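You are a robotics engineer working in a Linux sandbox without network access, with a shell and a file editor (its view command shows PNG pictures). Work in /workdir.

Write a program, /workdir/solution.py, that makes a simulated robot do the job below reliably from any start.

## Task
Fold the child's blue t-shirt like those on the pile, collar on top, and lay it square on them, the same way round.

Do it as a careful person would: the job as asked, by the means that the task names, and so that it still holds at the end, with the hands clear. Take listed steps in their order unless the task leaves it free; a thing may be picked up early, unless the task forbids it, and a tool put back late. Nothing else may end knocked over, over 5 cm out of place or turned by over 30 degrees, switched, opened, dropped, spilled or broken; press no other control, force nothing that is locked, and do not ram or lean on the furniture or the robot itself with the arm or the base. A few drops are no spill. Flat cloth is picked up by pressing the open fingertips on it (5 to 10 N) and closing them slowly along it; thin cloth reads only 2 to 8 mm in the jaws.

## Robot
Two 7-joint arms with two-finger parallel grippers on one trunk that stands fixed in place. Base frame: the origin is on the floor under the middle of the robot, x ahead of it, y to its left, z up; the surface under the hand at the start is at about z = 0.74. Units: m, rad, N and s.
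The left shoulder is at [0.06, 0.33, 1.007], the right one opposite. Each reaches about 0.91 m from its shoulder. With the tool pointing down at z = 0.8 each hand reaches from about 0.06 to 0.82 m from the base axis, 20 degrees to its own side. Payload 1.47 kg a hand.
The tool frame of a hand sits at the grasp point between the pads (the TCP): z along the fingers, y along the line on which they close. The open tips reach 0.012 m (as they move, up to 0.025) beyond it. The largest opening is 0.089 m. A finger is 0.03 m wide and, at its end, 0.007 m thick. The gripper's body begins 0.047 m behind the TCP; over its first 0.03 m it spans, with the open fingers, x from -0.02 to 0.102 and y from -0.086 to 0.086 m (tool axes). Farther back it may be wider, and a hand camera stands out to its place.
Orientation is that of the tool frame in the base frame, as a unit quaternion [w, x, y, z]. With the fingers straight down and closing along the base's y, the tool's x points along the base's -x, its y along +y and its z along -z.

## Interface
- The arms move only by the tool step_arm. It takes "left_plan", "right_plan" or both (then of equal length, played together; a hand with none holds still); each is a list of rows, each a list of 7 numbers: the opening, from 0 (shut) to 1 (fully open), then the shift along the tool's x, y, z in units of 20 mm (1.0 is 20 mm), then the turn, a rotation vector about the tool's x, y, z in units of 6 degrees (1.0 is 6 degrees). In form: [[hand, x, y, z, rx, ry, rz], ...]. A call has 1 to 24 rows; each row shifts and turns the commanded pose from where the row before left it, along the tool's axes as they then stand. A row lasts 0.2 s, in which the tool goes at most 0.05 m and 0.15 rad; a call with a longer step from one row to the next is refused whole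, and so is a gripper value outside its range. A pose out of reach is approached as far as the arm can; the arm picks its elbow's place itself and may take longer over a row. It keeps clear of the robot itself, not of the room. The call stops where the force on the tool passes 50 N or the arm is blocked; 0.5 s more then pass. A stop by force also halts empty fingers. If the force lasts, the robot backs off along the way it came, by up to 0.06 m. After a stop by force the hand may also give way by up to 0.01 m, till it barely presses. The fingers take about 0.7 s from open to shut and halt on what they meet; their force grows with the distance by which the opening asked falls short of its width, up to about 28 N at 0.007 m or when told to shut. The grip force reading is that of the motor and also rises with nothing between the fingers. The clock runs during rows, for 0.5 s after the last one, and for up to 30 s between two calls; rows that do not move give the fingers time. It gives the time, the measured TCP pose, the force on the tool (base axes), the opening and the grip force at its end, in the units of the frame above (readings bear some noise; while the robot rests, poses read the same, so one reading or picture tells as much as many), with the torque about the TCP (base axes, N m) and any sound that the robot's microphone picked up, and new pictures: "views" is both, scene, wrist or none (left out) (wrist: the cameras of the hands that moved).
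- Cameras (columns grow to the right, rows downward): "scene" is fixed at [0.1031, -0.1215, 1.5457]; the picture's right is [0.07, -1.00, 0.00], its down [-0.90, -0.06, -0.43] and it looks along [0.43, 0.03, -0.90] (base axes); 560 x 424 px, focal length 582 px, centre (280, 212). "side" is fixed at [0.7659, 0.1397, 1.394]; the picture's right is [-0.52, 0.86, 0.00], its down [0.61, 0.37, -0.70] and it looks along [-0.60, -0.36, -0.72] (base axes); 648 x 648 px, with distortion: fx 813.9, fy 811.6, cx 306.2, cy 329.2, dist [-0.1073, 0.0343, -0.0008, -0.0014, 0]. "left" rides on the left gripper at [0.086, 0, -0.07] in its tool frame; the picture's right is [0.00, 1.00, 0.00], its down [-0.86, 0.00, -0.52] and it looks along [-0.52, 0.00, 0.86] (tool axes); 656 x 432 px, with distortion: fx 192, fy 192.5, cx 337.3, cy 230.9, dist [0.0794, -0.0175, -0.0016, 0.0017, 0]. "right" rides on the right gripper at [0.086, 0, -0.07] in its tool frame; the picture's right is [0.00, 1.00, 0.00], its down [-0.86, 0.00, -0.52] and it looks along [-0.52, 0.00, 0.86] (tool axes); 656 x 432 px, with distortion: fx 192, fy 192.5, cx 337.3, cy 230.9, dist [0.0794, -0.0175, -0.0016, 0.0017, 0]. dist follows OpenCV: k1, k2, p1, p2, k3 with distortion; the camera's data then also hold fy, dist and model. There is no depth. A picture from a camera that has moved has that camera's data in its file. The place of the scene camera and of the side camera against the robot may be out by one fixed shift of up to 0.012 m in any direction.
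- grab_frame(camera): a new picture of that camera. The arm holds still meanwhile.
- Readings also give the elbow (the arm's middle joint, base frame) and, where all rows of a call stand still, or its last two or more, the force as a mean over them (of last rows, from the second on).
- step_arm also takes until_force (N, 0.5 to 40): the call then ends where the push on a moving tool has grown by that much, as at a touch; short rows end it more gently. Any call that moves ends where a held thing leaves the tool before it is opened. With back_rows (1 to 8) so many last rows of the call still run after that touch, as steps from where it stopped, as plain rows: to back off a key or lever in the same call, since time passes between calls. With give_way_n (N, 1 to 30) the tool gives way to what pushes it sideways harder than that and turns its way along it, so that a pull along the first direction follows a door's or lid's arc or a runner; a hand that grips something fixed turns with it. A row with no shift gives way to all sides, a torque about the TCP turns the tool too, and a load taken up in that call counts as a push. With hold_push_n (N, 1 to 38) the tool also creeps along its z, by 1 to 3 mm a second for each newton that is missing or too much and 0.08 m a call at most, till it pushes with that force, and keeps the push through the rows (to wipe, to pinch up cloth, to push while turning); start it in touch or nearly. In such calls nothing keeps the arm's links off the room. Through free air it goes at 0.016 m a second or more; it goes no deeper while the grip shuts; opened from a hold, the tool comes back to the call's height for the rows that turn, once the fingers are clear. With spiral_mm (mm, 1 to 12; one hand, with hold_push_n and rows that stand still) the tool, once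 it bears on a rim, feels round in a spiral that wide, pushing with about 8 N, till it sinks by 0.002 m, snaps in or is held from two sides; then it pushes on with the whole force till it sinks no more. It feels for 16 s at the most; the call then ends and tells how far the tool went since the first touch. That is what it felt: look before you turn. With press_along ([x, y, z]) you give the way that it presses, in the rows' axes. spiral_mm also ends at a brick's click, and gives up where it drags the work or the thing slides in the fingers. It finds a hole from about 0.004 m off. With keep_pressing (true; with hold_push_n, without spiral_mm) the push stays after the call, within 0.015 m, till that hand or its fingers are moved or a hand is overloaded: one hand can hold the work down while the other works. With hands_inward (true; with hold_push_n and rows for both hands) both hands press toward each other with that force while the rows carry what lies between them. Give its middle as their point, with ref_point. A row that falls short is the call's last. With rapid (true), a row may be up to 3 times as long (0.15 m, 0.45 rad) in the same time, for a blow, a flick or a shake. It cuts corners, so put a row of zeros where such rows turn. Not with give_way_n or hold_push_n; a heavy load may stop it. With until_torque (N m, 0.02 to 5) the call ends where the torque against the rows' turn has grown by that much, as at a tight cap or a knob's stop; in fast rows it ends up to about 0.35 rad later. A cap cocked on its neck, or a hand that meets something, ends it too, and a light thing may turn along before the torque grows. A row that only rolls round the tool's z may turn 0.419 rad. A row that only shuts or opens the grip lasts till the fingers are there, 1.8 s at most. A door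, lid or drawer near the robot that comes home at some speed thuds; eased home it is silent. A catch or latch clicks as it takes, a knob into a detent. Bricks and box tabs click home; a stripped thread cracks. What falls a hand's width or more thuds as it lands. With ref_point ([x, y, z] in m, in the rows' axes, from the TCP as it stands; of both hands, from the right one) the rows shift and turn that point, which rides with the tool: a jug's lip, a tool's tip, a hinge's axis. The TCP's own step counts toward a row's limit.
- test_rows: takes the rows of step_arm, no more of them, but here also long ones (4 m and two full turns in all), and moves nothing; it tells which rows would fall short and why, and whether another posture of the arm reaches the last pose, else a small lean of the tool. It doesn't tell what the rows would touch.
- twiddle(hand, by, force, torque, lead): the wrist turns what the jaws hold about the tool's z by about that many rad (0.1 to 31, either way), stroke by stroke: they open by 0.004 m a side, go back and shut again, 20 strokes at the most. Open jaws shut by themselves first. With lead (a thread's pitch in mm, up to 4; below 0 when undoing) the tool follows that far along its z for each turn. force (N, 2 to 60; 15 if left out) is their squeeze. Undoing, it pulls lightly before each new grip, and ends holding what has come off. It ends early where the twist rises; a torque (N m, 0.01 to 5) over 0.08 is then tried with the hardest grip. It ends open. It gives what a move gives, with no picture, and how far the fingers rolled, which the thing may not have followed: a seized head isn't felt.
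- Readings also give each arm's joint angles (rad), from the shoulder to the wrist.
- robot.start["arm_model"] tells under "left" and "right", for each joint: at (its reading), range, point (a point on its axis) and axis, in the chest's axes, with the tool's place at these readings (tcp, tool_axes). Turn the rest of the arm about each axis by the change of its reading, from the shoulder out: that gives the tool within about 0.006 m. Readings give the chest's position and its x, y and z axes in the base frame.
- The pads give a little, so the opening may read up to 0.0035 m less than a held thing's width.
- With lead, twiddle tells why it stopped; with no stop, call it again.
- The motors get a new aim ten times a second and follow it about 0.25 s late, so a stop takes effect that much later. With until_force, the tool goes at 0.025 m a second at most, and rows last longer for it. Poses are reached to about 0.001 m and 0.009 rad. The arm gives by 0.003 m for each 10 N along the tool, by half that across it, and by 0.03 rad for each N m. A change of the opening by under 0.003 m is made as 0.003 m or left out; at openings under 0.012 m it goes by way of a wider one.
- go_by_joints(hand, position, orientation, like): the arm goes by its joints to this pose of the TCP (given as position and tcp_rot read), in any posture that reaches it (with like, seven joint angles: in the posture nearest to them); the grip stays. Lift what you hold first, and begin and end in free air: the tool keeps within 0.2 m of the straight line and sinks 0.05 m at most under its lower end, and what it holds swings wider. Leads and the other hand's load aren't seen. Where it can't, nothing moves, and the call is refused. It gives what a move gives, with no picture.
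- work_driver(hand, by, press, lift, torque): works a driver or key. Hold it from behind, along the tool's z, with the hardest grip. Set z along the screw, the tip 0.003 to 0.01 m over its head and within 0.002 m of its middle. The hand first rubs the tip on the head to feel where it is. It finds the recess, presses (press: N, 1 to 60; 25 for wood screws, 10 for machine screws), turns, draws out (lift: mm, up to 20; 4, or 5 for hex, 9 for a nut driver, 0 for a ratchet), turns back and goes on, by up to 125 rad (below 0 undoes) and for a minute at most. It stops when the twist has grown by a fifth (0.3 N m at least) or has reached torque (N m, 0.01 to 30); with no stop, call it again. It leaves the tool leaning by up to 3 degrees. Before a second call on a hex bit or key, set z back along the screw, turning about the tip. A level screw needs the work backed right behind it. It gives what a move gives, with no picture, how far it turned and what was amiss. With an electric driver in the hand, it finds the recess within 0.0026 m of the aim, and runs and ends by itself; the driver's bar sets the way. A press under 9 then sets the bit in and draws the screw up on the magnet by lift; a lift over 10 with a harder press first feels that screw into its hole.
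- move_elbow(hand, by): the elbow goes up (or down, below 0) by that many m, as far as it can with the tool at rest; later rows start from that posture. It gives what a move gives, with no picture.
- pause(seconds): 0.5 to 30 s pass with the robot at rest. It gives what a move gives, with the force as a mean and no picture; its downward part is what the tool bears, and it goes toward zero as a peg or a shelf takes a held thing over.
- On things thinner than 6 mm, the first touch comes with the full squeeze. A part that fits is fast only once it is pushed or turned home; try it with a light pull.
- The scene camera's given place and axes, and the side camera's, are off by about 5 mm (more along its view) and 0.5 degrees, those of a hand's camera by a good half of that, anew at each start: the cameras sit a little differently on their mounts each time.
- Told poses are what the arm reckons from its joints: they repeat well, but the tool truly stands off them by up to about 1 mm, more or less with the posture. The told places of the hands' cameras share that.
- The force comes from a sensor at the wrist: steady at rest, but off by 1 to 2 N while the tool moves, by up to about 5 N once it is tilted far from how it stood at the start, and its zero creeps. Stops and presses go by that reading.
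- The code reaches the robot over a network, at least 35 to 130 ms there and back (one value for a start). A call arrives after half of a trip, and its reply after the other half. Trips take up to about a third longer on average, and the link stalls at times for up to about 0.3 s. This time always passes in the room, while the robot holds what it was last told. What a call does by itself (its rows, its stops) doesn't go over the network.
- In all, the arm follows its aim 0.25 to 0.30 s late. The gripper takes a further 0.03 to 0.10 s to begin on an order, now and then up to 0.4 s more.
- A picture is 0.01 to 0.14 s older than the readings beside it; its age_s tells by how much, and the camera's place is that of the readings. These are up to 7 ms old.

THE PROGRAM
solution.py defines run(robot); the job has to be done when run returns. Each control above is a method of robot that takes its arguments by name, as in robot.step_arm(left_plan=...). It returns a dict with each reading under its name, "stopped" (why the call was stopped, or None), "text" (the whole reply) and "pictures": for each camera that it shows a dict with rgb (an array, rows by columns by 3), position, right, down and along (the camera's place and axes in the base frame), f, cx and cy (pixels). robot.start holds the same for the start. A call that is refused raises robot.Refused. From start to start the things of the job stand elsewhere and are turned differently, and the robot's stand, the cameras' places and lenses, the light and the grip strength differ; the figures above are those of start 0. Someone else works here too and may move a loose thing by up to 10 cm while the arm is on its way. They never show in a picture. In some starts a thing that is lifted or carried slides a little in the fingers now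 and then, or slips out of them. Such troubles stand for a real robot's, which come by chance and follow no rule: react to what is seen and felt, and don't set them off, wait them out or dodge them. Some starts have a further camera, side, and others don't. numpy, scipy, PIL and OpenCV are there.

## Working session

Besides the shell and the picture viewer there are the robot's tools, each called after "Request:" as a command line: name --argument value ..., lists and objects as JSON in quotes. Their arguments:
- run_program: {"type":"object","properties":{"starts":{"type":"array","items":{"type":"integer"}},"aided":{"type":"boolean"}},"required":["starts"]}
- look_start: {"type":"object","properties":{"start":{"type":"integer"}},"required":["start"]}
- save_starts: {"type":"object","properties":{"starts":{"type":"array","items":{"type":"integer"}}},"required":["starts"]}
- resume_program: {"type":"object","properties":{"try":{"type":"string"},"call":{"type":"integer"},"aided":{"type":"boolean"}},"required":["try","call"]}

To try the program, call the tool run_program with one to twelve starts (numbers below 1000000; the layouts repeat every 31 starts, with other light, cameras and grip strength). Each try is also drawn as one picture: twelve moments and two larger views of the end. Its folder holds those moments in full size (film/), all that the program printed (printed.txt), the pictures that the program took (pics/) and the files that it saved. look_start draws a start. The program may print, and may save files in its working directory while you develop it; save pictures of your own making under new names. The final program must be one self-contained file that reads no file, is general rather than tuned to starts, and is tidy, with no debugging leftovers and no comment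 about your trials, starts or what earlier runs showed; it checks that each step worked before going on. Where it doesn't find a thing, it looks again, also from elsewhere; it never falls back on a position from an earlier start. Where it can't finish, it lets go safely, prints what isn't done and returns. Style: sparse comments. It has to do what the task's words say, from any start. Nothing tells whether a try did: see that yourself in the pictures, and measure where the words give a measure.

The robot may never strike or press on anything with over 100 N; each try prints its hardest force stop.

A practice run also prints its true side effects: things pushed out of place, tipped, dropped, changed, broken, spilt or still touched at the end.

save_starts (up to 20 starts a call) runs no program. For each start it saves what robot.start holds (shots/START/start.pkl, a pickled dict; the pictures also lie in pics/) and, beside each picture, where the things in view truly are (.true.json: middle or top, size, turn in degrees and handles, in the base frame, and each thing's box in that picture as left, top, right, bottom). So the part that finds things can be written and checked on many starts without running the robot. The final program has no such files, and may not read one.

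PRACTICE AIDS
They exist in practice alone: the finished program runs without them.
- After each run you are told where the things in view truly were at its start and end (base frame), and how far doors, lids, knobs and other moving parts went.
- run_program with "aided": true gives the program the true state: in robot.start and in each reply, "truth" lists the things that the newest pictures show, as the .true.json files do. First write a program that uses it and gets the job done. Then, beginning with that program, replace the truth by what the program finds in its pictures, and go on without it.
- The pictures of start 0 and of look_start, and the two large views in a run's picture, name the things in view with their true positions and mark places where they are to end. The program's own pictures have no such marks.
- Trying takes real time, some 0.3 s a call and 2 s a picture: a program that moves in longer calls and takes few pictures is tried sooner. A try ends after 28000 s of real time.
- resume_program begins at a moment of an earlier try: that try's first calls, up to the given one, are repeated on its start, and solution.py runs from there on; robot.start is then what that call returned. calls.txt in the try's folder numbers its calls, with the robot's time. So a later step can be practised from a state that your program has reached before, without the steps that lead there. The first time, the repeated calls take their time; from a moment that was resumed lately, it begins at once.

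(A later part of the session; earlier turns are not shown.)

```bash
cd /workdir; cat mk.sh; wc -l dev/core.py dev/job.py dev/overlay.py; cat dev/core.py
```

```text
cd /workdir; cat dev/core.py dev/job.py > dev/full.py; cat dev/full.py dev/overlay.py $1 > solution.py
  363 dev/core.py
  391 dev/job.py
  168 dev/overlay.py
  922 total
"""Fold the t-shirt like those on the pile and lay it on them.

The shirt lies face down. Both sides are folded in, then the collar is brought down to the hem.
The packet is turned on the table, slid behind the pile and drawn onto it by its fold.
"""
from contextlib import suppress
from dataclasses import dataclass, replace

import cv2
import numpy as np
from scipy.spatial import cKDTree
from scipy.spatial.transform import Rotation

SIDE = {'left': 1, 'right': -1}
TABLE = 0.74
JAW = 0.0888            # largest opening
TIP = 0.025             # shut fingertips beyond the TCP
CAMERA = np.array([0.086, 0, -0.07])
WRIST, WRIST_OFFSET = 0.272, 0.076
REACH = (0.175, 0.622)  # shoulder to wrist, with the elbow neither shut nor straight
DOWN = np.diag([-1.0, 1.0, -1.0])
DEG = np.pi / 180
ONE_LAYER, TWO_LAYERS = 0.0008, 0.0017  # least openings of shut jaws with cloth in them

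# Half of the shirt's pattern: u from the hem to the collar, v from the centre line.
NECKLINE = [(0.432, 0.066), (0.44, 0.053), (0.429, 0.028), (0.426, 0)]
OPEN_SIDE = [(0, 0), (0, 0.165), (0.261, 0.167), (0.246, 0.205), (0.335, 0.263), (0.391, 0.165)] + NECKLINE
FOLDED_SIDE = [(0, 0), (0, 0.093), (0.421, 0.093)] + NECKLINE
PACKET_SIDE = [(-0.11, 0), (-0.11, 0.088), (0.088, 0.09), (0.11, 0.05), (0.101, 0.028), (0.098, 0)]

CELL = 0.002
ORIGIN = np.array([0.13, -0.80])
GRID = np.stack(np.meshgrid(np.arange(450), np.arange(720), indexing='ij'), -1) * CELL + ORIGIN


class Trouble(Exception):
    pass


def unit(angle):
    return np.array([np.cos(angle), np.sin(angle)])


def across(v):
    return np.array([-v[1], v[0]])


def wrap(angle):
    return (angle + np.pi) % (2 * np.pi) - np.pi


def pattern(left, right):
    return np.vstack([np.array(left, float), np.array(right, float)[-2:0:-1] * [1, -1]])


OPEN, HALF, STRIP = pattern(OPEN_SIDE, OPEN_SIDE), pattern(OPEN_SIDE, FOLDED_SIDE), pattern(FOLDED_SIDE, FOLDED_SIDE)
PACKET = pattern(PACKET_SIDE, PACKET_SIDE)


@dataclass
class Shape:
    """An outline placed on the table."""
    outline: np.ndarray
    origin: np.ndarray
    angle: float
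    scale: np.ndarray
    height: float

    @property
    def u(self):
        return unit(self.angle)

    @property
    def v(self):
        return across(self.u)

    @property
    def size(self):
        return np.ptp(self.outline, axis=0) * self.scale

    @property
    def middle(self):
        return self.place((self.outline.min(0) + self.outline.max(0)) / 2)

    def place(self, points):
        return self.origin + (np.asarray(points) * self.scale) @ np.array([self.u, self.v])

    def local(self, points):
        return (points - self.origin) @ np.array([self.u, self.v]).T

    def border(self):
        """Points along the outline and their outward normals."""
        corners = self.place(self.outline)
        points, normals = [], []
        for a, b in zip(corners, np.roll(corners, -1, 0)):
            n = max(1, int(np.linalg.norm(b - a) / CELL))
            points.append(a + np.outer((np.arange(n) + 0.5) / n, b - a))
            normals.append(np.tile(across(b - a) / np.linalg.norm(b - a), (n, 1)))
        return np.vstack(points), np.vstack(normals)

    def depth(self):
        """How far inside the outline each cell of the grid lies (below 0: outside)."""
        corners = np.int32(np.round((self.place(self.outline) - ORIGIN) / CELL))[:, ::-1]
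        inside = cv2.fillPoly(np.zeros(GRID.shape[:2], np.uint8), [corners], 1)
        return CELL * (cv2.distanceTransform(inside, cv2.DIST_L2, 3) - cv2.distanceTransform(1 - inside, cv2.DIST_L2, 3))


# ---------------------------------------------------------------- arms

def pose(xy, z, yaw, lean=(0, 0), opening=JAW):
    """Fingertip place, yaw, the way the wrist leans off the vertical (rad), opening."""
    return np.array([xy[0], xy[1], z, yaw, lean[0], lean[1], opening], float)


def shifted(p, xy=(0, 0), z=0.0, opening=None):
    return pose(p[:2] + xy, p[2] + z, p[3], p[4:6], p[6] if opening is None else opening)


def tool_axes(p):
    return (Rotation.from_rotvec([-p[5], p[4], 0]) * Rotation.from_rotvec([0, 0, p[3]])).as_matrix() @ DOWN


def dip(p):
    """How far the lowest corner of the fingertips is below their middle."""
    return np.abs(tool_axes(p)[2, :2]) @ (0.012, p[6] / 2 + 0.005)


def overhead(xy, z, yaw):
    """The pose that has the hand's camera at this place, with a free view down."""
    p = pose(xy, z, yaw, 13 * DEG * unit(yaw))
    p[:3] += tool_axes(p) @ ([0, 0, TIP] - CAMERA)
    return p


class Arms:
    def __init__(self, robot):
        self.robot, self.reading = robot, robot.start
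        chest, axes = np.array(robot.start['chest position']), np.array(robot.start['chest axes'])
        model = robot.start.get('arm_model')
        self.shoulder = {h: chest + np.array(model[h]['point'][0] if model else [0.06, 0.33 * SIDE[h], 0]) @ axes for h in SIDE}
        self.opening = {h: self.width(h) for h in SIDE}

    def width(self, hand):
        return self.reading[hand + '_grip_width']

    def tool(self, hand):
        w, x, y, z = self.reading[hand + '_tcp_rot']
        return np.array(self.reading[hand + '_position']), Rotation.from_quat([x, y, z, w]).as_matrix()

    def pose(self, hand):
        tcp, axes = self.tool(hand)
        tip = tcp + TIP * axes[:, 2]
        lean = -axes[:2, 2] / np.sinc(np.arccos(np.clip(-axes[2, 2], -1, 1)) / np.pi)
        upright = Rotation.from_rotvec([lean[1], -lean[0], 0]).as_matrix() @ axes @ DOWN
        out = tip - self.shoulder[hand]
        # The last joint tells which full turn the wrist is in.
        rough = SIDE[hand] * (self.reading[hand + '_joint angles'][6] + np.pi) + np.arctan2(out[1], out[0])
        yaw = rough + wrap(np.arctan2(upright[1, 0], upright[0, 0]) - rough)
        return pose(tip, tip[2], yaw, lean, self.opening[hand])

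    def stretch(self, hand, p):
        axis = tool_axes(p)[:, 2]
        d = p[:3] - WRIST * axis - self.shoulder[hand]
        return np.hypot(d @ axis, np.linalg.norm(np.cross(d, axis)) - WRIST_OFFSET)

    def within_reach(self, hand, p, level=False):
        """The pose, leaned as little as the reach asks; level keeps both fingertips equally high."""
        way = unit(p[3]) if level else p[:2] - self.shoulder[hand][:2]
        for extra in sorted(range(-30, 51), key=abs):
            q = p.copy()
            q[4:6] += extra * DEG * way / np.linalg.norm(way)
            if REACH[0] <= self.stretch(hand, q) <= REACH[1]:
                q[2] += max(0, dip(q) - dip(p))
                return q
        raise Trouble(f'the {hand} hand cannot reach {np.round(p[:3], 2)}')

    def rows(self, hand, path):
        tcp, axes = self.tool(hand)
        rows = []
        for p in path:
            new_axes = tool_axes(p)
            new_tcp = p[:3] - TIP * new_axes[:, 2]
            turn = Rotation.from_matrix(axes.T @ new_axes).as_rotvec()
            rows.append(np.r_[np.clip(p[6] / JAW, 0, 1), axes.T @ (new_tcp - tcp) / 0.02, turn / (6 * DEG)].tolist())
            tcp, axes = new_tcp, new_axes
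        return rows

    def play(self, plans, **options):
        try:
            self.reading = self.robot.step_arm(**{h + '_plan': rows for h, rows in plans.items()}, **options)
        except self.robot.Refused as why:
            raise Trouble(f'the move was refused ({why})') from None
        self.opening.update({h: rows[-1][0] * JAW for h, rows in plans.items()})
        if self.reading['stopped']:
            raise Trouble(f"the move was stopped ({self.reading['stopped']})")

    def move(self, ways, step=0.04, level=False, **options):
        """Take each hand through its pose or list of poses, all hands in step."""
        ways = {h: [self.pose(h)] + [self.within_reach(h, p, level) for p in np.atleast_2d(w)] for h, w in ways.items()}
        paths = {h: [] for h in ways}
        for leg in zip(*(np.diff(w, axis=0) for w in ways.values()), *(w[:-1] for w in ways.values())):
            changes, starts = leg[:len(ways)], leg[len(ways):]
            n = max(1, *(int(np.ceil(max(np.linalg.norm(d[:3]) / step, np.linalg.norm(d[3:6]) / 0.125))) for d in changes))
            for h, p, d in zip(ways, starts, changes):
                paths[h] += [p + d * k / n for k in range(1, n + 1)]
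        plans = {h: self.rows(h, path) for h, path in paths.items()}
        for i in range(0, len(next(iter(plans.values()))), 24):
            self.play({h: rows[i:i + 24] for h, rows in plans.items()}, **options)
        for h, w in ways.items():
            miss = self.pose(h) - w[-1]
            if np.linalg.norm(miss[:2 if options else 3]) > 0.015 or np.linalg.norm(miss[3:6]) > 0.15:
                raise Trouble(f'the {h} hand fell short of its aim')

    def elbows_out(self):
        for hand in SIDE:
            like = np.array(self.reading[hand + '_joint angles'])
            if abs(like[2] - 0.45) > 0.3:
                like[[0, 2]] = like[0] + like[2] - 0.45, 0.45
                with suppress(self.robot.Refused):
                    self.reading = self.robot.go_by_joints(hand=hand, position=list(self.reading[hand + '_position']),
                                                           orientation=list(self.reading[hand + '_tcp_rot']), like=like.tolist())

    def press(self, hands, force):
        for _ in range(5):
            self.play({h: [[self.opening[h] / JAW] + [0] * 6] * 4 for h in hands}, hold_push_n=force)
            if all(self.reading[h + '_force'][2] > 0.6 * force for h in hands):
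                return
        raise Trouble('the fingers found nothing to press on')

    def rise(self, z):
        """Lift both hands to that height at least. The robot may stop once as cloth comes off the open fingers."""
        for tries_left in 2, 1, 0:
            low = {h: shifted(p, z=z - p[2]) for h in SIDE if (p := self.pose(h))[2] < z - 0.02}
            try:
                return self.move(low) if low else None
            except Trouble:
                if not tries_left:
                    raise

    def spheres(self):
        """Balls that cover both hands, to tell what they hide from a camera."""
        for hand in SIDE:
            tcp, axes = self.tool(hand)
            y = self.width(hand) / 2
            balls = [(x, s * (y + dy), z, r) for s in (1, -1) for x in (-0.009, 0.009)
                     for dy, z, r in ((0.003, 0.016, 0.012), (0.005, 0.004, 0.013), (0.008, -0.01, 0.016),
                                      (0.014, -0.025, 0.021), (0.018, -0.042, 0.026))]
            balls += [(0, s, -0.075, 0.042) for s in (-0.04, -0.02, 0, 0.02, 0.04)]
            balls += [(0, 0, z, 0.062) for z in (-0.12, -0.16, -0.2, -0.25)] + [(0.09, 0, -0.075, 0.04)]
            for *centre, radius in balls:
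                yield tcp + axes @ centre, radius

    def picture(self, hand):
        return dict(self.robot.grab_frame(camera=hand)['pictures'][hand], hidden=list(self.spheres()))


# ---------------------------------------------------------------- seeing

def top_view(pic, height):
    """The picture laid on the grid at that height, and how well it shows each cell (0: not at all)."""
    rays = (np.dstack([GRID, np.full(GRID.shape[:2], height)]) - pic['position']).astype(np.float32)
    rays /= np.linalg.norm(rays, axis=2, keepdims=True)
    depth = np.maximum(rays @ np.float32(pic['along']), 0.05)
    x, y = rays @ np.float32(pic['right']) / depth, rays @ np.float32(pic['down']) / depth
    k1, k2, p1, p2, k3 = pic.get('dist', [0] * 5)
    r2 = x * x + y * y
    radial = 1 + r2 * (k1 + r2 * (k2 + r2 * k3))
    col = pic['f'] * (x * radial + 2 * p1 * x * y + p2 * (r2 + 2 * x * x)) + pic['cx']
    row = pic.get('fy', pic['f']) * (y * radial + p1 * (r2 + 2 * y * y) + 2 * p2 * x * y) + pic['cy']
    rows, cols = pic['rgb'].shape[:2]
    seen = (r2 < 3.2) & (col > 2) & (col < cols - 3) & (row > 2) & (row < rows - 3) & (rays[..., 2] < -0.4)
    for centre, radius in pic['hidden']:
        d = np.float32(centre - pic['position'])
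        if d @ d > radius ** 2:
            seen &= rays @ d < np.sqrt(d @ d - radius ** 2)
    rgb = cv2.remap(np.float32(pic['rgb']), np.float32(col), np.float32(row), cv2.INTER_LINEAR)
    return rgb, seen * rays[..., 2] ** 8


class View:
    """Where the pictures show blue cloth, taken to lie at one height. A match may be out by the slack more than usual."""

    def __init__(self, pictures, height, slack=0.0):
        self.slack, total, weight = slack, 0, 0
        for pic in pictures:
            rgb, w = top_view(pic, height)
            rgb = cv2.GaussianBlur(rgb, (0, 0), 0.7)
            blue = (rgb[..., 2] - rgb[..., 0]) / (rgb[..., 2] + rgb[..., 0] + 20)
            cloth = blue[(blue > 0.13) & (w > 0)]
            total = total + w * (blue - (np.median(cloth) - 0.14 if cloth.size > 200 else 0.13))
            weight = weight + w
        self.seen = weight > 0
        blobs = cv2.morphologyEx(np.uint8(total > 0), cv2.MORPH_OPEN, np.ones((3, 3)))
        contours = [c for c in cv2.findContours(blobs, cv2.RETR_EXTERNAL, cv2.CHAIN_APPROX_NONE)[0] if len(c) > 40]
        self.cloth = cv2.drawContours(np.zeros_like(blobs), contours, -1, 1, -1) > 0
        rim = cv2.morphologyEx(np.uint8(self.cloth), cv2.MORPH_GRADIENT, cv2.getStructuringElement(cv2.MORPH_CROSS, (3, 3)))
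        self.edge = GRID[(rim & cv2.erode(np.uint8(self.seen), np.ones((5, 5)))) > 0]

    def search(self, shape, radius, turn):
        """The shape's best rough place within that distance and angle of where it is."""
        coarse, half = 3 * CELL, int(np.abs(shape.outline - shape.outline.mean(0)).max() * 1.5 / (3 * CELL)) + 5
        image = np.pad(np.where(self.cloth, 1, -1 * self.seen).astype(np.float32)[::3, ::3], half)
        places = GRID[::3, ::3]
        too_far = np.linalg.norm(places - shape.middle, axis=2) > radius
        best, best_score = shape, -np.inf
        for angle in shape.angle + np.arange(-turn, turn + 1e-6, 5 * DEG):
            turned = replace(shape, angle=angle)
            corners = np.int32(np.round((turned.place(shape.outline) - turned.middle) / coarse))[:, ::-1] + half
            inside = cv2.fillPoly(np.zeros((2 * half + 1,) * 2, np.float32), [corners], 1)
            score = cv2.matchTemplate(image, 2 * inside - cv2.dilate(inside, np.ones((9, 9))), cv2.TM_CCORR)
            score[too_far] = -np.inf
            if score.max() > best_score:
                best_score = score.max()
                best = replace(turned, origin=turned.origin - turned.middle + places.reshape(-1, 2)[score.argmax()])
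        return best

    def fit(self, shape, free=5, near=None, radius=0.11):
        """Draw the shape onto the cloth's edge: by shifting (free=2), also turning (3), also scaling (5)."""
        edge = self.edge if near is None else self.edge[np.linalg.norm(self.edge - near, axis=1) < radius]
        for spread in (0.015, 0.015, 0.01, 0.01, 0.006, 0.006, 0.004, 0.004, 0.004) if len(edge) else ():
            points, normals = shape.border()
            distance, i = cKDTree(points).query(edge)
            p, n = points[i], normals[i]
            arm = p - shape.origin
            slopes = np.c_[n, n[:, 1] * arm[:, 0] - n[:, 0] * arm[:, 1],
                           (n @ shape.u) * (arm @ shape.u), (n @ shape.v) * (arm @ shape.v)][:, :free]
            weighted = slopes.T * (distance < 3 * spread) / (1 + (distance / spread) ** 2)
            damping = np.diag([2, 2, 0.05, 0.05, 0.05][:free])
            d = np.r_[np.linalg.solve(weighted @ slopes + damping, weighted @ np.sum((edge - p) * n, axis=1)), [0] * 3]
            shape = replace(shape, origin=shape.origin + d[:2], angle=shape.angle + d[2], scale=shape.scale * (1 + d[3:5]))
        return shape

    def misfit(self, shape, margin, near=None, radius=0.11):
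        """The share of a band along the outline, that margin away from it, which shows the wrong thing."""
        depth = shape.depth()
        band = self.seen & (np.abs(depth) > margin) & (np.abs(depth) < margin + 0.012)
        if near is not None:
            band &= np.linalg.norm(GRID - near, axis=2) < radius
        if band.sum() < (150 if near is not None else 6 * len(shape.border()[0])):
            return 1.0
        return np.mean(self.cloth[band] != (depth[band] > 0))

    def matches(self, shape, near=None):
        # A close picture is slanted, so that the edges of a thick thing show out of place.
        slant = 0 if near is None else 0.5 * (shape.height - TABLE)
        return self.misfit(shape, 0.01 + slant + self.slack, near) < 0.05

    def find(self, shape, radius, turn, free=5):
        found = self.fit(self.search(shape, radius, turn), free)
        return found if self.matches(found) and np.abs(found.scale - 1).max() < 0.2 else None


def pile_height(pictures, pile):
    """The height at which two pictures of the pile's top agree best."""
    inner = np.all(np.abs(pile.local(GRID)) < 0.4 * pile.size, axis=2)

    def agreement(height):
        (a, seen_a), (b, seen_b) = (top_view(p, height) for p in pictures)
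        both = inner & (seen_a * seen_b > 0)
        return np.corrcoef(a[both, 0], b[both, 0])[0, 1] if both.sum() > 100 else -1

    rough = max(TABLE + np.arange(0.01, 0.11, 0.012), key=agreement)
    return max(rough + np.arange(-0.006, 0.007, 0.003), key=agreement)
```

```bash
cd /workdir; cat dev/job.py
```

```text
# ---------------------------------------------------------------- the job

@dataclass
class Grip:
    """A pinch on the cloth's edge, given in the shape's own frame."""
    edge: tuple
    outward: float
    yaw: float
    bite: float
    lean: float
    splay: float = 0.0

    def pose(self, shape, z):
        out = unit(shape.angle + self.outward)
        opening = self.bite + 0.01
        return pose(shape.place(self.edge) + out * (opening / 2 - self.bite), z, shape.angle + self.yaw,
                    out * self.lean + shape.v * self.splay, opening)


def gap(a, b):
    return cKDTree(a.border()[0]).query(b.border()[0])[0].min()


class Job:
    def __init__(self, robot):
        self.arms = Arms(robot)
        self.shirt = Shape(OPEN, np.array([0.28, 0.0]), 0.0, np.ones(2), TABLE + 0.002)
        self.pile = self.packet = None
        self.lifted = False
        self.deeper = 0.0   # added to the bite after a pinch that held too little
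        self.slack = 0.0    # added to what a match allows, after each trouble in a row
        self.trail = {}     # the poses that the held cloth has been taken through

    # looking

    def look(self, spots):
        """Pictures from these poses. The hands go sideways first, so that they pass each other widely."""
        self.arms.rise(TABLE + 0.16)
        now = {h: self.arms.pose(h) for h in spots}
        self.arms.move({h: [now[h] + (p - now[h]) * [0.1, 0.7, 0.4, 0.4, 0.4, 0.4, 1], p] for h, p in spots.items()})
        return [self.arms.picture(hand) for hand in spots]

    def look_down(self, xy):
        return self.look({'right': overhead(xy, TABLE + 0.32, -np.pi)})[0]

    def wide_looks(self):
        for x, y in (0, 0), (0.06, 0.1), (-0.06, -0.12):
            y += np.clip(self.shirt.middle[1], -0.05, 0.05)
            yield self.look({h: overhead((0.53 + x, y + 0.19 * s), TABLE + 0.44, np.pi * s) for h, s in SIDE.items()})

    def find_shirt(self, *outlines):
        """Find the shirt in whichever of these outlines it has."""
        for pictures in self.wide_looks():
            view = View(pictures, self.shirt.height, self.slack)
            for outline in outlines:
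                found = view.find(replace(self.shirt, outline=outline), 0.35, 35 * DEG, 5)
                if found:
                    # The two cameras disagree by a few percent; only a larger difference is the shirt's own.
                    resized = outline is OPEN and np.abs(found.scale - 1).max() > 0.05
                    self.shirt = found if resized else replace(found, scale=self.shirt.scale)
                    self.shirt.origin = found.origin + found.middle - self.shirt.middle
                    return outline
        raise Trouble('the shirt does not lie as it should')

    def find_pile(self):
        guess = Shape(PACKET, np.array([0.45, -0.3]), 0.0, np.ones(2), TABLE + 0.03)
        for pictures in self.wide_looks():
            rough = View(pictures, guess.height).search(guess, 1.0, 90 * DEG)
            *pair, above = (self.look_down(rough.middle + (0, y)) for y in (0.06, -0.06, 0))
            rough.height = pile_height(pair, rough) - 0.006
            view = View([above], rough.height, self.slack)
            rough = view.search(rough, 0.15, 90 * DEG)
            fits = [view.fit(replace(rough, angle=wrap(rough.angle + k * np.pi / 2))) for k in range(4)]
            self.pile = min(fits, key=lambda fit: view.misfit(fit, 0))
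            if view.matches(self.pile):
                return True
        raise Trouble('no pile in view')

    def find_folded(self, shape, free):
        for offset in (0, 0), (-0.04, 0.08), (-0.08, -0.05):
            view = View([self.look_down(shape.middle + offset)], shape.height, self.slack)
            found = view.find(shape, 0.15, 25 * DEG, free)
            if found:
                return found
        raise Trouble('a folded shirt does not lie as it should')

    def locate(self, picture, shape, spot):
        """The shape as a close picture shows it near that spot of its outline."""
        view, near = View([picture], shape.height, self.slack), shape.place(spot)
        seen = view.fit(shape, 2, near)
        if np.linalg.norm(seen.origin - shape.origin) > 0.025 or not view.matches(seen, near):
            raise Trouble('a shirt is not where it was')
        return seen

    def check_in_place(self, hands, shape):
        view = View([self.arms.picture(h) for h in hands], shape.height)
        if view.misfit(shape, 0.02 + self.slack, shape.middle, 0.3) > 0.09:
            raise Trouble('a shirt is not where it was')

    def overhang(self, ahead, height):
        """How far cloth reaches beyond the pile at its collar end, and at most on the other three sides."""
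        pile = self.pile
        u, v = pile.local(GRID[View([self.look_down(pile.place((ahead, 0)))], height).cloth]).T
        near = (u > -0.2) & (u < 0.45) & (np.abs(v) < 0.2)
        if not near.any():
            raise Trouble('no pile in view')
        half = pile.size / 2
        return u[near].max() - half[0], max(-u[near].min() - half[0], np.abs(v[near]).max() - half[1])

    # handling

    def park_left(self):
        self.arms.rise(TABLE + 0.16)
        now = self.arms.pose('left')
        if now[1] < 0.28:
            self.arms.move({'left': [shifted(now, (0.05, 0.2), 0.1), pose((0.42, 0.3), TABLE + 0.26, np.pi)]})

    def hover(self, shape, grips, clearance=0.06):
        """Bring the hands over the grips; give the shape as each of them sees it from there."""
        self.arms.move({h: [g.pose(shape, TABLE + z) for z in (0.16, clearance)] for h, g in grips.items()})
        return {h: self.locate(self.arms.picture(h), shape, g.edge) for h, g in grips.items()}

    def pinch(self, shapes, grips, floor=TABLE, force=6):
        """Pinch up the shirt. On the table the outer fingers alone gather the cloth; that would drag the pile."""
        arms, ways, on_table = self.arms, {}, floor == TABLE
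        arms.move({h: g.pose(shapes[h], floor + 0.011) for h, g in grips.items()}, step=0.03)
        arms.press(grips, force)
        for h, g in grips.items():
            shape, p = shapes[h], arms.pose(h)
            if on_table and not View([arms.picture(h)], shape.height, self.slack).matches(shape, shape.place(g.edge)):
                raise Trouble('the shirt has moved from under the fingers')
            inward = -unit(shape.angle + g.outward) * (p[6] - 0.004) / 2 * on_table
            ways[h] = [shifted(p, inward * k, opening=p[6] * (1 - k)) for k in np.minimum(np.arange(1, 10) / 8, 1)]
        arms.move(ways, hold_push_n=force)
        self.check_hold(grips, TWO_LAYERS)
        self.trail = {h: [shifted(arms.pose(h), z=0.004)] for h in grips}

    def check_hold(self, hands, thickness):
        if min(self.arms.width(h) for h in hands) < thickness:
            self.deeper = min(self.deeper + 0.004, 0.012)
            raise Trouble('a pinch holds too little cloth')

    def carry(self, ways, step=0.04, thickness=ONE_LAYER):
        for hand, way in ways.items():
            self.trail[hand] += way
        self.arms.move(ways, step)
        self.check_hold(ways, thickness)

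    def put_down(self, ways, step=0.04):
        """The last carry of a fold. Cloth that slips just above its place falls there, so the hands go on."""
        try:
            self.carry(ways, step)
        except Trouble:
            slipped = min(self.arms.width(h) for h in ways) < ONE_LAYER
            if not slipped or any(np.linalg.norm((self.arms.pose(h) - way[-1])[:3]) > 0.12 for h, way in ways.items()):
                raise
            self.arms.move({h: way[-1] for h, way in ways.items()})

    def release(self, backs, opening):
        """Open and sweep each hand back, low, so that the pinched edge falls flat."""
        self.trail, self.deeper = {}, 0.0
        sweep = (0.1, 0, 0.5), (0.3, 0, 1), (0.65, 0, 1), (1, 0.003, 1), (1.25, 0.02, 1), (1.25, 0.06, 1)
        now = {h: self.arms.pose(h) for h in backs}
        self.arms.move({h: [shifted(now[h], back * k, z, opening * o) for k, z, o in sweep] for h, back in backs.items()})

    def let_go(self):
        """Lay back what is still held, the way it came, and lift the open hands."""
        arms, trail = self.arms, self.trail
        self.trail = {}
        holding = [h for h in trail if arms.width(h) > ONE_LAYER]
        with suppress(Trouble):
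            if holding:
                reached = np.linalg.norm((trail[holding[0]] - arms.pose(holding[0]))[:, :3], axis=1).argmin()
                arms.move({h: [shifted(p, z=0 if h in holding else 0.03) for p in way[reached::-1]] for h, way in trail.items()})
        with suppress(Trouble):
            arms.move({h: [shifted(arms.pose(h), opening=max(arms.opening[h], 0.04))] * 3 for h in SIDE})
        arms.rise(TABLE + 0.16)

    def slide(self, shape, spots, route):
        """Press each hand on its spot (u, yaw) of the centre line and take the shape through the route's origins and angles."""
        arms = self.arms

        def on(hand, placed, z):
            u, yaw = spots[hand]
            return pose(placed.place((u, 0)), z, placed.angle + yaw)

        arms.move({h: [shifted(on(h, shape, TABLE + 0.2), (0, 0.06 * SIDE[h])), on(h, shape, TABLE + 0.16)] for h in spots}, level=True)
        if not self.lifted:
            self.check_in_place(spots, shape)
        arms.move({h: on(h, shape, shape.height - 0.004) for h in spots}, level=True)
        arms.press(spots, 7)
        shapes = [replace(shape, origin=origin, angle=angle) for origin, angle in route]
        arms.move({h: [on(h, placed, arms.pose(h)[2]) for placed in shapes] for h in spots}, step=0.025, level=True, hold_push_n=7)
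        return shapes[-1]

    def bring_in_reach(self, grips, x):
        """Slide the shirt to lie straight before the robot, unless the grips are in easy reach."""
        self.arms.elbows_out()
        for _ in range(3):
            if all(self.arms.stretch(h, g.pose(self.shirt, TABLE)) < REACH[1] for h, g in grips.items()):
                break
            goal = replace(self.shirt, origin=np.array([x, 0.0]), angle=0.0)
            while gap(goal, self.pile) < 0.05:
                goal.origin += (0, 0.005)
            far = 'left' if self.shirt.middle[1] > 0 else 'right'
            spots = {h: (0.32 if h == far else 0.08, 1.5 * np.pi * s) for h, s in SIDE.items()}
            self.shirt = self.slide(self.shirt, spots, [(goal.origin, goal.angle)])
            self.find_shirt(self.shirt.outline)
            self.arms.elbows_out()

    # steps

    def fold_side(self, far):
        """The far hand takes its own side's sleeve, the other one the hem's corner."""
        s, near = SIDE[far], 'left' if far == 'right' else 'right'
        slant = {near: 0, far: 10 * DEG}
        edges = {near: (0.018, 0.165 * s), far: (0.343, 0.254 * s)}
        bites = {near: 0.026 + self.deeper, far: 0.029 + self.deeper}
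        grips = {h: Grip(edges[h], s * (np.pi / 2 - slant[h]), np.pi * SIDE[h] - s * slant[h], bites[h], 6 * DEG) for h in SIDE}
        self.bring_in_reach(grips, self.shirt.origin[0])
        shapes, ways = self.hover(self.shirt, grips), {}
        self.pinch(shapes, grips)
        # The less cloth the jaws have gathered, the less of it falls beyond them.
        insets = {near: 5 * np.clip(0.0037 - self.arms.width(near), 0, 0.001), far: -0.003}
        for h, shape in shapes.items():
            p, out = self.arms.pose(h), s * shape.v
            radius = s * shape.local(p[:2])[1] - self.pile.size[1] / 2 + insets[h]
            ways[h] = [pose(p[:2] + out * (radius * (np.cos(k * np.pi) - 1) + 0.018 * k),
                            p[2] + 0.002 + 0.8 * radius * np.sin(k * np.pi) + 0.008 * k,
                            p[3] + 2 * s * slant[h] * k, p[4:6] * (1 - k), 0) for k in np.arange(1, 13) / 12]
        self.carry({h: way[:2] for h, way in ways.items()})
        self.put_down({h: way[2:] for h, way in ways.items()})
        self.release({h: -(bites[h] + 0.011) * s * self.shirt.v for h in SIDE}, 0.021)

    def fold_across(self):
        """Take both shoulders down to the hem. The upper half hangs from wrists that lean back, so that the sleeves stay on it."""
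        arms, bite = self.arms, 0.036 + self.deeper
        grips = {h: Grip((0.427, 0.07 * s), 0, 1.5 * np.pi * s, bite, 7 * DEG, 3 * DEG * s) for h, s in SIDE.items()}
        self.bring_in_reach(grips, 0.225)
        shirt = self.shirt
        arms.move({h: shifted(g.pose(shirt, TABLE + 0.2), (-0.08, 0.06 * SIDE[h])) for h, g in grips.items()})
        self.pinch(self.hover(shirt, grips), grips)

        # Draw the strip straight, and far enough from the table's edge for the collar to come down on the table.
        draw = max(0.03, 0.30 - shirt.origin[0]) * shirt.u
        drawn = {h: shifted(arms.pose(h), draw, 0.015) for h in SIDE}
        self.carry({h: [shifted(arms.pose(h), z=0.015), p] for h, p in drawn.items()}, thickness=TWO_LAYERS)
        self.trail = {h: [p] for h, p in drawn.items()}
        shirt = replace(shirt, origin=shirt.origin + draw)
        crease = 0.406 - self.pile.size[0]

        def arch(shape, h, k):
            u, v = shape.local(drawn[h][:2])
            c, s = np.cos(k * np.pi), abs(np.sin(k * np.pi))
            lean = np.interp(k, (0, 0.35, 0.7, 1), (7, 25, 22, -10)) * DEG
            return pose(shape.origin + (crease + (u - crease) * c * abs(c) ** 0.7 + 0.028 * k) * shape.u + v * shape.v,
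                        drawn[h][2] + 0.93 * (u - crease) * s ** 1.7 - 0.003 * k, shape.angle + grips[h].yaw,
                        shape.v * grips[h].splay + shape.u * lean, 0)

        self.carry({h: [arch(shirt, h, k / 14) for k in range(1, 8)] for h in SIDE}, 0.045)
        view = View([arms.picture(h) for h in SIDE], shirt.height + 0.004)
        hem = view.fit(shirt, 5, shirt.origin - 0.03 * shirt.u, 0.15)
        if view.matches(hem, hem.origin):
            along = np.mean([p[:2] for p in drawn.values()], axis=0) - hem.origin
            shirt = replace(shirt, origin=hem.origin, angle=np.arctan2(along[1], along[0]))
        self.put_down({h: [arch(shirt, h, k / 14) for k in range(8, 15)] for h in SIDE}, 0.045)
        self.packet = Shape(PACKET, shirt.place((0.08, 0)), shirt.angle + np.pi, self.pile.scale, TABLE + 0.015)
        self.release({h: -(bite + 0.007) * shirt.u for h in SIDE}, 0.027)

    def set_behind_pile(self):
        """Turn the packet like the pile and slide it round to the pile's collar end; tell whether it lay there."""
        pile, packet = self.pile, self.packet
        behind = (pile.size[0] + packet.size[0]) / 2 + 0.05
        u, v = pile.local(packet.middle)
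        turn = (packet.angle - pile.angle + np.pi / 2) % (2 * np.pi) - np.pi / 2
        if abs(u - behind) < 0.025 and abs(v) < 0.018 and abs(turn) < 6 * DEG:
            return True

        # The lower layers lag behind the fingers: go a little too far and come back, which evens them out.
        lag, side = np.clip(turn, -4 * DEG, 4 * DEG), np.clip(v, -0.02, 0.02)
        route = [(np.clip(u, 0.17, behind), 0.27, -1.4 * lag), (behind + 0.005, 0.19, -1.4 * lag)] if v > 0.2 else []
        route += [(behind, -0.4 * side, -1.4 * lag), (behind, -0.1 * side, -0.4 * lag)]
        route = [(pile.origin + a * pile.u + b * pile.v, pile.angle + c) for a, b, c in route]
        self.packet = self.slide(replace(packet, angle=pile.angle + turn), {'right': (-0.025, -np.pi)}, route)
        return False

    def fold_grip(self, inset=0.0):
        return Grip((PACKET[0, 0] + inset, 0), np.pi, -1.5 * np.pi, 0.036 + self.deeper, 10 * DEG)

    def steering(self, packet):
        """The turn of the hand that brings the trailing collar back to the pile's centre line."""
        pile, neck = self.pile, (PACKET_SIDE[-1][0], 0)
        view = View([self.arms.picture('right')], packet.height)
        trailing = replace(packet, origin=pile.origin + (pile.local(self.arms.pose('right')[:2])[0] + 0.04) * pile.u, angle=pile.angle)
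        for radius in 0.11, 0.08, 0.075:
            near = trailing.place(neck) + 0.02 * pile.u
            trailing = view.fit(trailing, 3, near, radius)
        if view.misfit(trailing, 0.01, near) > 0.15:
            return 0.0
        astray = trailing.angle - pile.angle + pile.local(trailing.place(neck))[1] / 0.17
        return np.clip(-astray - 5 * DEG, -18 * DEG, 18 * DEG)

    def draw_onto_pile(self, packet, grip, floor):
        """Raise the packet by its fold and lay it down from the collar end, so that it hardly rubs on the pile."""
        arms, pile = self.arms, self.pile
        self.pinch({'right': packet}, {'right': grip}, floor, 9.5)
        u, v = packet.local(arms.pose('right')[:2])
        end = pile.origin + (u - 0.002) * pile.u + v * pile.v
        to_go, steer = pile.local(packet.middle)[0], 0.0

        def course(*points):
            return [pose(end + ahead * pile.u, pile.height + z, pile.angle + grip.yaw + turn, -lean * DEG * pile.u, 0)
                    for ahead, z, lean, turn in points if ahead < to_go]

        self.lifted = True
        if floor == TABLE:
            self.carry({'right': course((0.25, 0.043, 20, 0), (0.2, 0.073, 25, 0), (0.15, 0.088, 30, 0))}, 0.025)
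            steer = self.steering(packet)
        self.carry({'right': course((0.1, 0.088, 30, steer), (0.05, 0.073, 30, steer), (0.007, 0.053, 30, steer),
                                    (-0.01, 0.033, 30, steer / 2), (0, 0.028, 30, 0))}, 0.025)
        self.trail, p = {}, arms.pose('right')
        arms.move({'right': [shifted(p, -pile.u * back, z, opening) for back, z, opening in
                             ((0.004, 0, 0.022), (0.012, 0, 0.04), (0.024, 0.01, 0.04), (0.036, 0.03, 0.04), (0.04, 0.09, 0.04))]})

    def take_up_again(self, beside):
        """Draw a packet that has stopped short further onto the pile, or back off it if most of it lies on the table."""
        pile = self.pile
        behind = self.overhang(0.22, TABLE + 0.01)[0]
        packet = replace(self.packet, origin=pile.place((behind, 0)), angle=pile.angle)
        if behind > 0.12:
            self.packet = self.slide(packet, {'right': (0.055, -np.pi)}, [(pile.place((max(behind, 0.26), 0)), pile.angle)])
            self.lifted = False
        elif beside < 0.025:
            packet.origin += 0.012 * pile.u  # its end hangs down
            grip = self.fold_grip(0.015)
            self.arms.move({'right': grip.pose(packet, TABLE + 0.16)})
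            self.draw_onto_pile(packet, grip, pile.height + 0.035)
        else:
            raise Trouble('the shirt does not lie square on the pile')

    def fold(self):
        """Look how far the shirt is folded and make the next fold; tell whether all are made."""
        if self.packet:
            return True
        outline = self.find_shirt(STRIP, HALF, OPEN)
        if outline is STRIP:
            self.fold_across()
        else:
            self.fold_side('right' if outline is OPEN else 'left')
        return False

    def stack(self):
        """Look where the packet lies and take it a step further; tell whether it lies square on the pile."""
        self.park_left()
        if self.lifted:
            behind, beside = self.overhang(0, self.pile.height + 0.025)
            if max(behind, beside) < 0.025:
                return True
            self.take_up_again(beside)
            return False
        self.pile = self.find_folded(self.pile, 3)
        self.packet = self.find_folded(self.packet, 5)
        if self.set_behind_pile():
            grip = self.fold_grip()
            packet = self.hover(self.packet, {'right': grip}, 0.09)['right']
            self.check_in_place(['right'], self.pile)
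            self.draw_onto_pile(packet, grip, TABLE)
        return False

    def do(self):
        for step, aim in (self.find_pile, 'finding the pile'), (self.fold, 'folding the shirt'), (self.stack, 'laying it square on the pile'):
            for _ in range(8):
                try:
                    done, self.slack = step(), 0.0
                    if done:
                        break
                except Trouble as trouble:
                    print('Looking again:', trouble)
                    self.slack = min(self.slack + 0.003, 0.012)
                    self.let_go()
            else:
                raise Trouble(aim)


def run(robot):
    try:
        Job(robot).do()
    except Trouble as trouble:
        print('Not done:', trouble)
```

```bash
cd /workdir; cat dev/overlay.py; cat dev/sum.sh; cat dev/e21.py; cat dev/t2.py dev/t.py 2>/dev/null | head -120
```

```text
# ======== development overlay ========
import pickle as _pk, traceback as _tb
_LOG = open('log.txt', 'w', buffering=1)
_S = {'n': 0, 'truth': [], 'k': 0, 'job': None}


def _log(*a):
    print('%6.1f' % _S['job'].arms.reading['t'] if _S['job'] else '', *a, file=_LOG)


def _f(sh):
    return '(%.3f %.3f) %.1f size %.3f %.3f h %.3f' % (*sh.origin, sh.angle / DEG, *sh.size, sh.height)


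def _truth():
    for t in _S['truth']:
        if 'neck' in t:
            _log('     T', 'own', [c[:2] for c in t['own_corners']], 'cor', [c[:2] for c in t['corners']], 'top', t['top_z'], 'neck', t['neck'])
        elif 'folded' in t['name'] and t['centre'][2] > 0.76 and _S.get('P') != t['centre']:
            _S['P'] = t['centre']
            _log('     P', t['centre'], t['yaw'] + 90)


def _picture(self, hand):
    r = self.robot.grab_frame(camera=hand)
    _S['truth'] = r.get('truth', [])
    _S['n'] += 1
    pic = dict(r['pictures'][hand], hidden=list(self.spheres()), n=_S['n'])
    _pk.dump({k: v for k, v in pic.items() if k != 'rgb'}, open('h%03d.pkl' % _S['n'], 'wb'))
    _S['last'] = pic
    return pic


Arms.picture = _picture
_view_init, _matches = View.__init__, View.matches


def _vi(self, pictures, height, *a):
    _view_init(self, pictures, height, *a)
    self.pictures, self.h = pictures, height
    _S['view'] = self


def _m(self, shape, near=None):
    ok = _matches(self, shape, near)
    _S['k'] += 1
    mis = [round(float(self.misfit(shape, m, near)), 3) for m in (0, 0.005, 0.01)]
    if not ok and mis[2] > 0.3 and near is None and shape.size[0] > 0.3:
        return ok
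    _log('   fit', _S['k'], 'pics', [p['n'] for p in self.pictures], _f(shape), 'mis', mis, '' if ok else 'NO MATCH')
    tot = W = 0
    for p in self.pictures:
        rgb, w = top_view(p, self.h)
        tot, W = tot + rgb * w[..., None], W + w
    im = np.uint8(255 * np.clip(tot / np.maximum(W, 1e-9)[..., None] / 255, 0, 1) ** 0.8)[..., ::-1].copy()
    half = 0.3 if shape.size[0] > 0.3 and near is None else 0.15
    k = 0.3 / half
    im = cv2.resize(im, None, fx=k, fy=k, interpolation=cv2.INTER_CUBIC)
    px = lambda p: np.int32(np.round(((np.asarray(p) - ORIGIN) / CELL + 0.5) * k - 0.5))[..., ::-1]
    cv2.polylines(im, [px(shape.place(shape.outline))], True, (0, 0, 255), 1)
    c = px(shape.middle if near is None else near)
    im = cv2.getRectSubPix(im, (300, 300), (float(c[0]) + .5, float(c[1]) + .5))[::-1, ::-1].copy()
    cv2.putText(im, str(_S['k']), (3, 14), 0, 0.5, (0, 255, 0) if ok else (0, 0, 255), 2)
    cv2.imwrite('fit%03d.png' % _S['k'], im)
    return ok


View.__init__, View.matches = _vi, _m


def _wrap(cls, name, after=None):
    f = getattr(cls, name)

    def g(self, *a, **k):
        if cls is Job:
            _S['job'] = self
            if not after: _log('>', name, *[x for x in a if isinstance(x, str)])
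        try:
            out = f(self, *a, **k)
        except Trouble as e:
            _log('!!', name, e)
            _log([l for l in _S['job'].arms.reading['text'].split('\n') if 'reach' in l or 'joint ang' in l or 'stop' in l])
            raise
        if after:
            after(self, out, *a)
        return out
    setattr(cls, name, g)


for _n in ('fold_side', 'fold_across', 'set_behind_pile', 'draw_onto_pile', 'slide', 'let_go', 'take_up_again'):
    _wrap(Job, _n)
_wrap(Job, 'find_shirt', lambda s, o, *a: (_log('  shirt', _f(s.shirt)), _truth()))
_wrap(Job, 'find_folded', lambda s, o, sh, *a: (_log('  pile' if sh is s.pile else '  packet', _f(o)), _truth()))
_wrap(Job, 'find_pile', lambda s, *a: (_log('  pile', _f(s.pile)), _truth()))
_play = Arms.play


def _p(self, plans, **o):
    _S['calls'] = _S.get('calls', 0) + 1
    try:
        _play(self, plans, **o)
    finally:
        r = self.reading
        if o or r['stopped'] or min(self.opening[h] for h in plans) < 0.001:
            _log('      call', _S['calls'] + _S['n'], *['%s tip %s F %s w %.4f j3 %.1f' % (h[0], self.pose(h)[:3].round(3).tolist(), r[h + '_force'], self.width(h), r[h + '_joint angles'][2]) for h in plans], r['stopped'] or '')


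Arms.play = _p
_eo = Arms.elbows_out


def _e(self):
    a = [np.round(self.reading[h + '_joint angles'], 1).tolist() for h in SIDE]
    _eo(self)
    _log('   elbows', a, [np.round(self.reading[h + '_joint angles'], 1).tolist() for h in SIDE])


Arms.elbows_out = _e
_oh = Job.overhang


def _o(self, *a):
    out = _oh(self, *a)
    _truth()
    View([_S['last']], 0.795).matches(replace(self.pile, height=0.795))
    _log('   overhang %.3f %.3f' % out)
    return out


Job.overhang = _o
_cip = Job.check_in_place


def _c(self, hand, shape):
    try:
        _cip(self, hand, shape)
    except Trouble:
        _log('   CIP FAILED')
        if not globals().get('LENIENT'): raise
    finally:
        v = _S['view']
        _log('   inplace pic', _S['n'], _f(shape), [round(float(v.misfit(replace(shape, origin=shape.origin + d), 0.02, shape.middle + d, 0.3)), 2) for d in np.array([(0, 0), (0.04, 0), (-0.04, 0), (0, 0.04), (0, -0.04)])])


Job.check_in_place = _c
_st = Job.steering


def _s2(self, packet):
    out = _st(self, packet)
    _truth()
    n = [t['neck'] for t in _S['truth'] if 'neck' in t]
    _log('   steer %.1f pic %d before %.0f' % (out / DEG, _S['n'], 1000 * self.pile.local(packet.place((0.098, 0)))[1]), 'true neck', n and np.round(1000 * self.pile.local(np.array(n[0][:2]))).tolist())
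    return out


Job.steering = _s2
_run = run


def run(robot):
    try:
        (globals().get('trial') or _run)(robot)
    except Exception:
        print(_tb.format_exc()[-250:]); _log(_tb.format_exc())
    _truth()
cd /workdir; python dev/meas.py $1; for d in runs/$1_*; do echo ${d#runs/} $(grep -h -E 'steer|overhang|!!' $d/log.txt | cut -c8-| tr -s ' ' | sed 's/pic [0-9]* //') $(grep ' call ' $d/log.txt | tail -3 | sed -E 's/.* w 0.0([0-9]+).*/\1/' | tr '\n' '>') maxmis $(grep -B1 -E '  (shirt|packet|pile) \(' $d/log.txt | grep -o 'mis .*\]' | sed -E 's/.*, (.*)\]/\1/' | sort -n | tail -1); cat $d/printed.txt; done; cd dev && python g3.py $1
from load import *
import ast
def T(l):
    m=re.search(r'own (\[\[.*?\]\]) cor (\[\[.*?\]\]) top (\S+) neck (\[.*?\])',l); return [np.array(ast.literal_eval(x)) for x in m.groups()]
f=lambda l:np.array([float(x) for x in re.search(r'\((\S+) (\S+)\) (\S+) size (\S+) (\S+)',l).groups()])
E=[];B=[]
for d in sum([sorted(glob.glob(f'/workdir/runs/{r}*')) for r in sys.argv[1:]],[]):
    L=open(d+'/log.txt').read().split('\n')
    try:
        i=[i for i,l in enumerate(L) if '> fold_across' in l][0]
        j=[k for k,l in enumerate(L) if k>i and ' call ' in l and 'w 0.00' in l][0]
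        own,cor,top,neck=T([l for l in L[:j] if ' T own' in l][-1])
        wide=f([l for l in L[:j] if '  shirt (' in l][-1]); hv=[f(l) for l in L[:j] if ' fit ' in l][-4:-2]
        u=S.unit(wide[2]*S.DEG); R=np.array([u,S.across(u)])
        err=[1000*(x[:2]+0.426*u-neck[:2])@R.T for x in [wide]+hv]
        E.append(np.ravel(err))
        if 'INJECT' in L[j+1]: continue
        tips=[np.array(eval(t))[:2] for t in re.findall(r'tip (\[.*?\])',L[j])]
        ws=[[float(x)*1000 for x in re.findall(r' w (\S+)',l)] for l in L[j:j+3]]
        for h in (0,1):
            p=1000*(tips[h]-neck[:2])@R.T
            B.append((d.split('/')[-1].replace('start','')+'lr'[h],-p[0],abs(p[1]),ws[0][h],ws[1][h],ws[2][h] if ws[2] else 0))
    except Exception as e: pass
E=np.array(E); print(len(E),'wide u v, left u v, right u v'); print(E.mean(0).round(1)); print(E.std(0).round(1))
for name,w in (('l+r',[0,.5,.5]),('all',[1/3]*3),('wide half',[.5,.25,.25])):
    x=sum(E[:,2*k:2*k+2]*w[k] for k in range(3)); print(name,x.mean(0).round(1),x.std(0).round(1),np.abs(x-x.mean(0)).max(0).round(1))
B.sort(key=lambda b:b[1]); A=np.array([b[1:] for b in B])
for k in range(0,len(B),len(B)//10): x=A[k:k+len(B)//10]; print('bite %.0f-%.0f'%(x[0,0],x[-1,0]),'v %.0f'%x[:,1].mean(),'w',x[:,2:].mean(0).round(1),'min',x[:,2:].min(0),'n<3.8:',(x[:,4]<3.8).sum(),'n>5.5',(x[:,4]>5.5).sum(),len(x))
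print([ (b[0],round(b[1]),round(b[2]),b[5]) for b in B if b[5]<3.4])
def across_setup(robot):
    j = Job(robot); _S['job'] = j
    a = j.arms
    a.opening = {h: 0 for h in SIDE}
    l, r = a.pose('left'), a.pose('right')
    angle = (wrap(l[3] - 1.5 * np.pi) + wrap(r[3] + 1.5 * np.pi)) / 2
    j.shirt = Shape(STRIP, (l[:2] + r[:2]) / 2 - 0.393 * unit(angle), angle, np.ones(2), 0.742)
    return j

def sleeves(j, shirt, tag='', cams=('left',)):
    for c in cams:
        if c in SIDE: j.arms.picture(c)
        else:
            try: _S['truth'] = j.arms.robot.grab_frame(camera=c).get('truth', [])
            except j.arms.robot.Refused: pass
    for t in _S['truth']:
        if 'neck' in t:
            L = lambda p: np.round(np.r_[shirt.local(np.array(p[:2])), p[2] - TABLE] * 1000).astype(int).tolist()
            _log('  SL', tag, 'hand', L(j.arms.pose('left')), 'L', L(t['own_corners'][2]), 'R', L(t['own_corners'][3]), 'neck', L(t['neck']), 'top', t['top_z'], 'w', j.arms.width('left'), j.arms.width('right'))

def across2(robot, stretch=0.003, yaw=lambda k: 0, lean=lambda k: 7 - 17 * k, splay=lambda k: 3, trace=False, power=1.7, height=0.93, slack=lambda k: 0, du=lambda k: 0.028 * k, step=0.045):
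    j = across_setup(robot); arms, shirt = j.arms, j.shirt
    if trace: sleeves(j, shirt, 'pinched', ('side', 'left', 'right'))
    draw = max(0.03, 0.30 - shirt.origin[0]) * shirt.u
    drawn = {h: shifted(arms.pose(h), draw + stretch * s * shirt.v, 0.015) for h, s in SIDE.items()}
    arms.move({h: [shifted(arms.pose(h), z=0.015), p] for h, p in drawn.items()})
    shirt = replace(shirt, origin=shirt.origin + draw)
    if trace: sleeves(j, shirt, 'drawn', ('side', 'left', 'right'))
    crease = 0.406 - 0.218

    def arch(h, k):
        u, v = shirt.local(drawn[h][:2]); S = SIDE[h]
        c, s = np.cos(k * np.pi), abs(np.sin(k * np.pi))
        return pose(shirt.origin + (crease + (u - crease) * c * abs(c) ** (power - 1) + du(k)) * shirt.u + (v - S * slack(k)) * shirt.v,
                    drawn[h][2] + height * (u - crease) * s ** power - 0.003 * k, shirt.angle + 1.5 * np.pi * S + S * yaw(k) * DEG,
                    shirt.v * S * splay(k) * DEG + shirt.u * lean(k) * DEG, 0)
    for ks in ([[k] for k in range(1, 15)] if trace else [range(1, 8), range(8, 15)]):
        arms.move({h: [arch(h, k / 14) for k in ks] for h in SIDE}, step)
        sleeves(j, shirt, ks[-1], ('side', 'left', 'right') if trace or ks[-1] == 7 else ('left',))
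    j.release({h: -(0.036 + 0.007) * shirt.u for h in SIDE}, 0.027)
    j.park_left()
    packet = Shape(PACKET, shirt.place((0.08, 0)), shirt.angle + np.pi, np.ones(2), TABLE + 0.015)
    packet = j.find_folded(packet, 5)
    sleeves(j, shirt, 'end', ())
def trial(robot):
    across2(robot, stretch=0.0, lean=lambda k: np.interp(k, [0, 0.35, 0.7, 1], [7, 25, 22, -10]))
```

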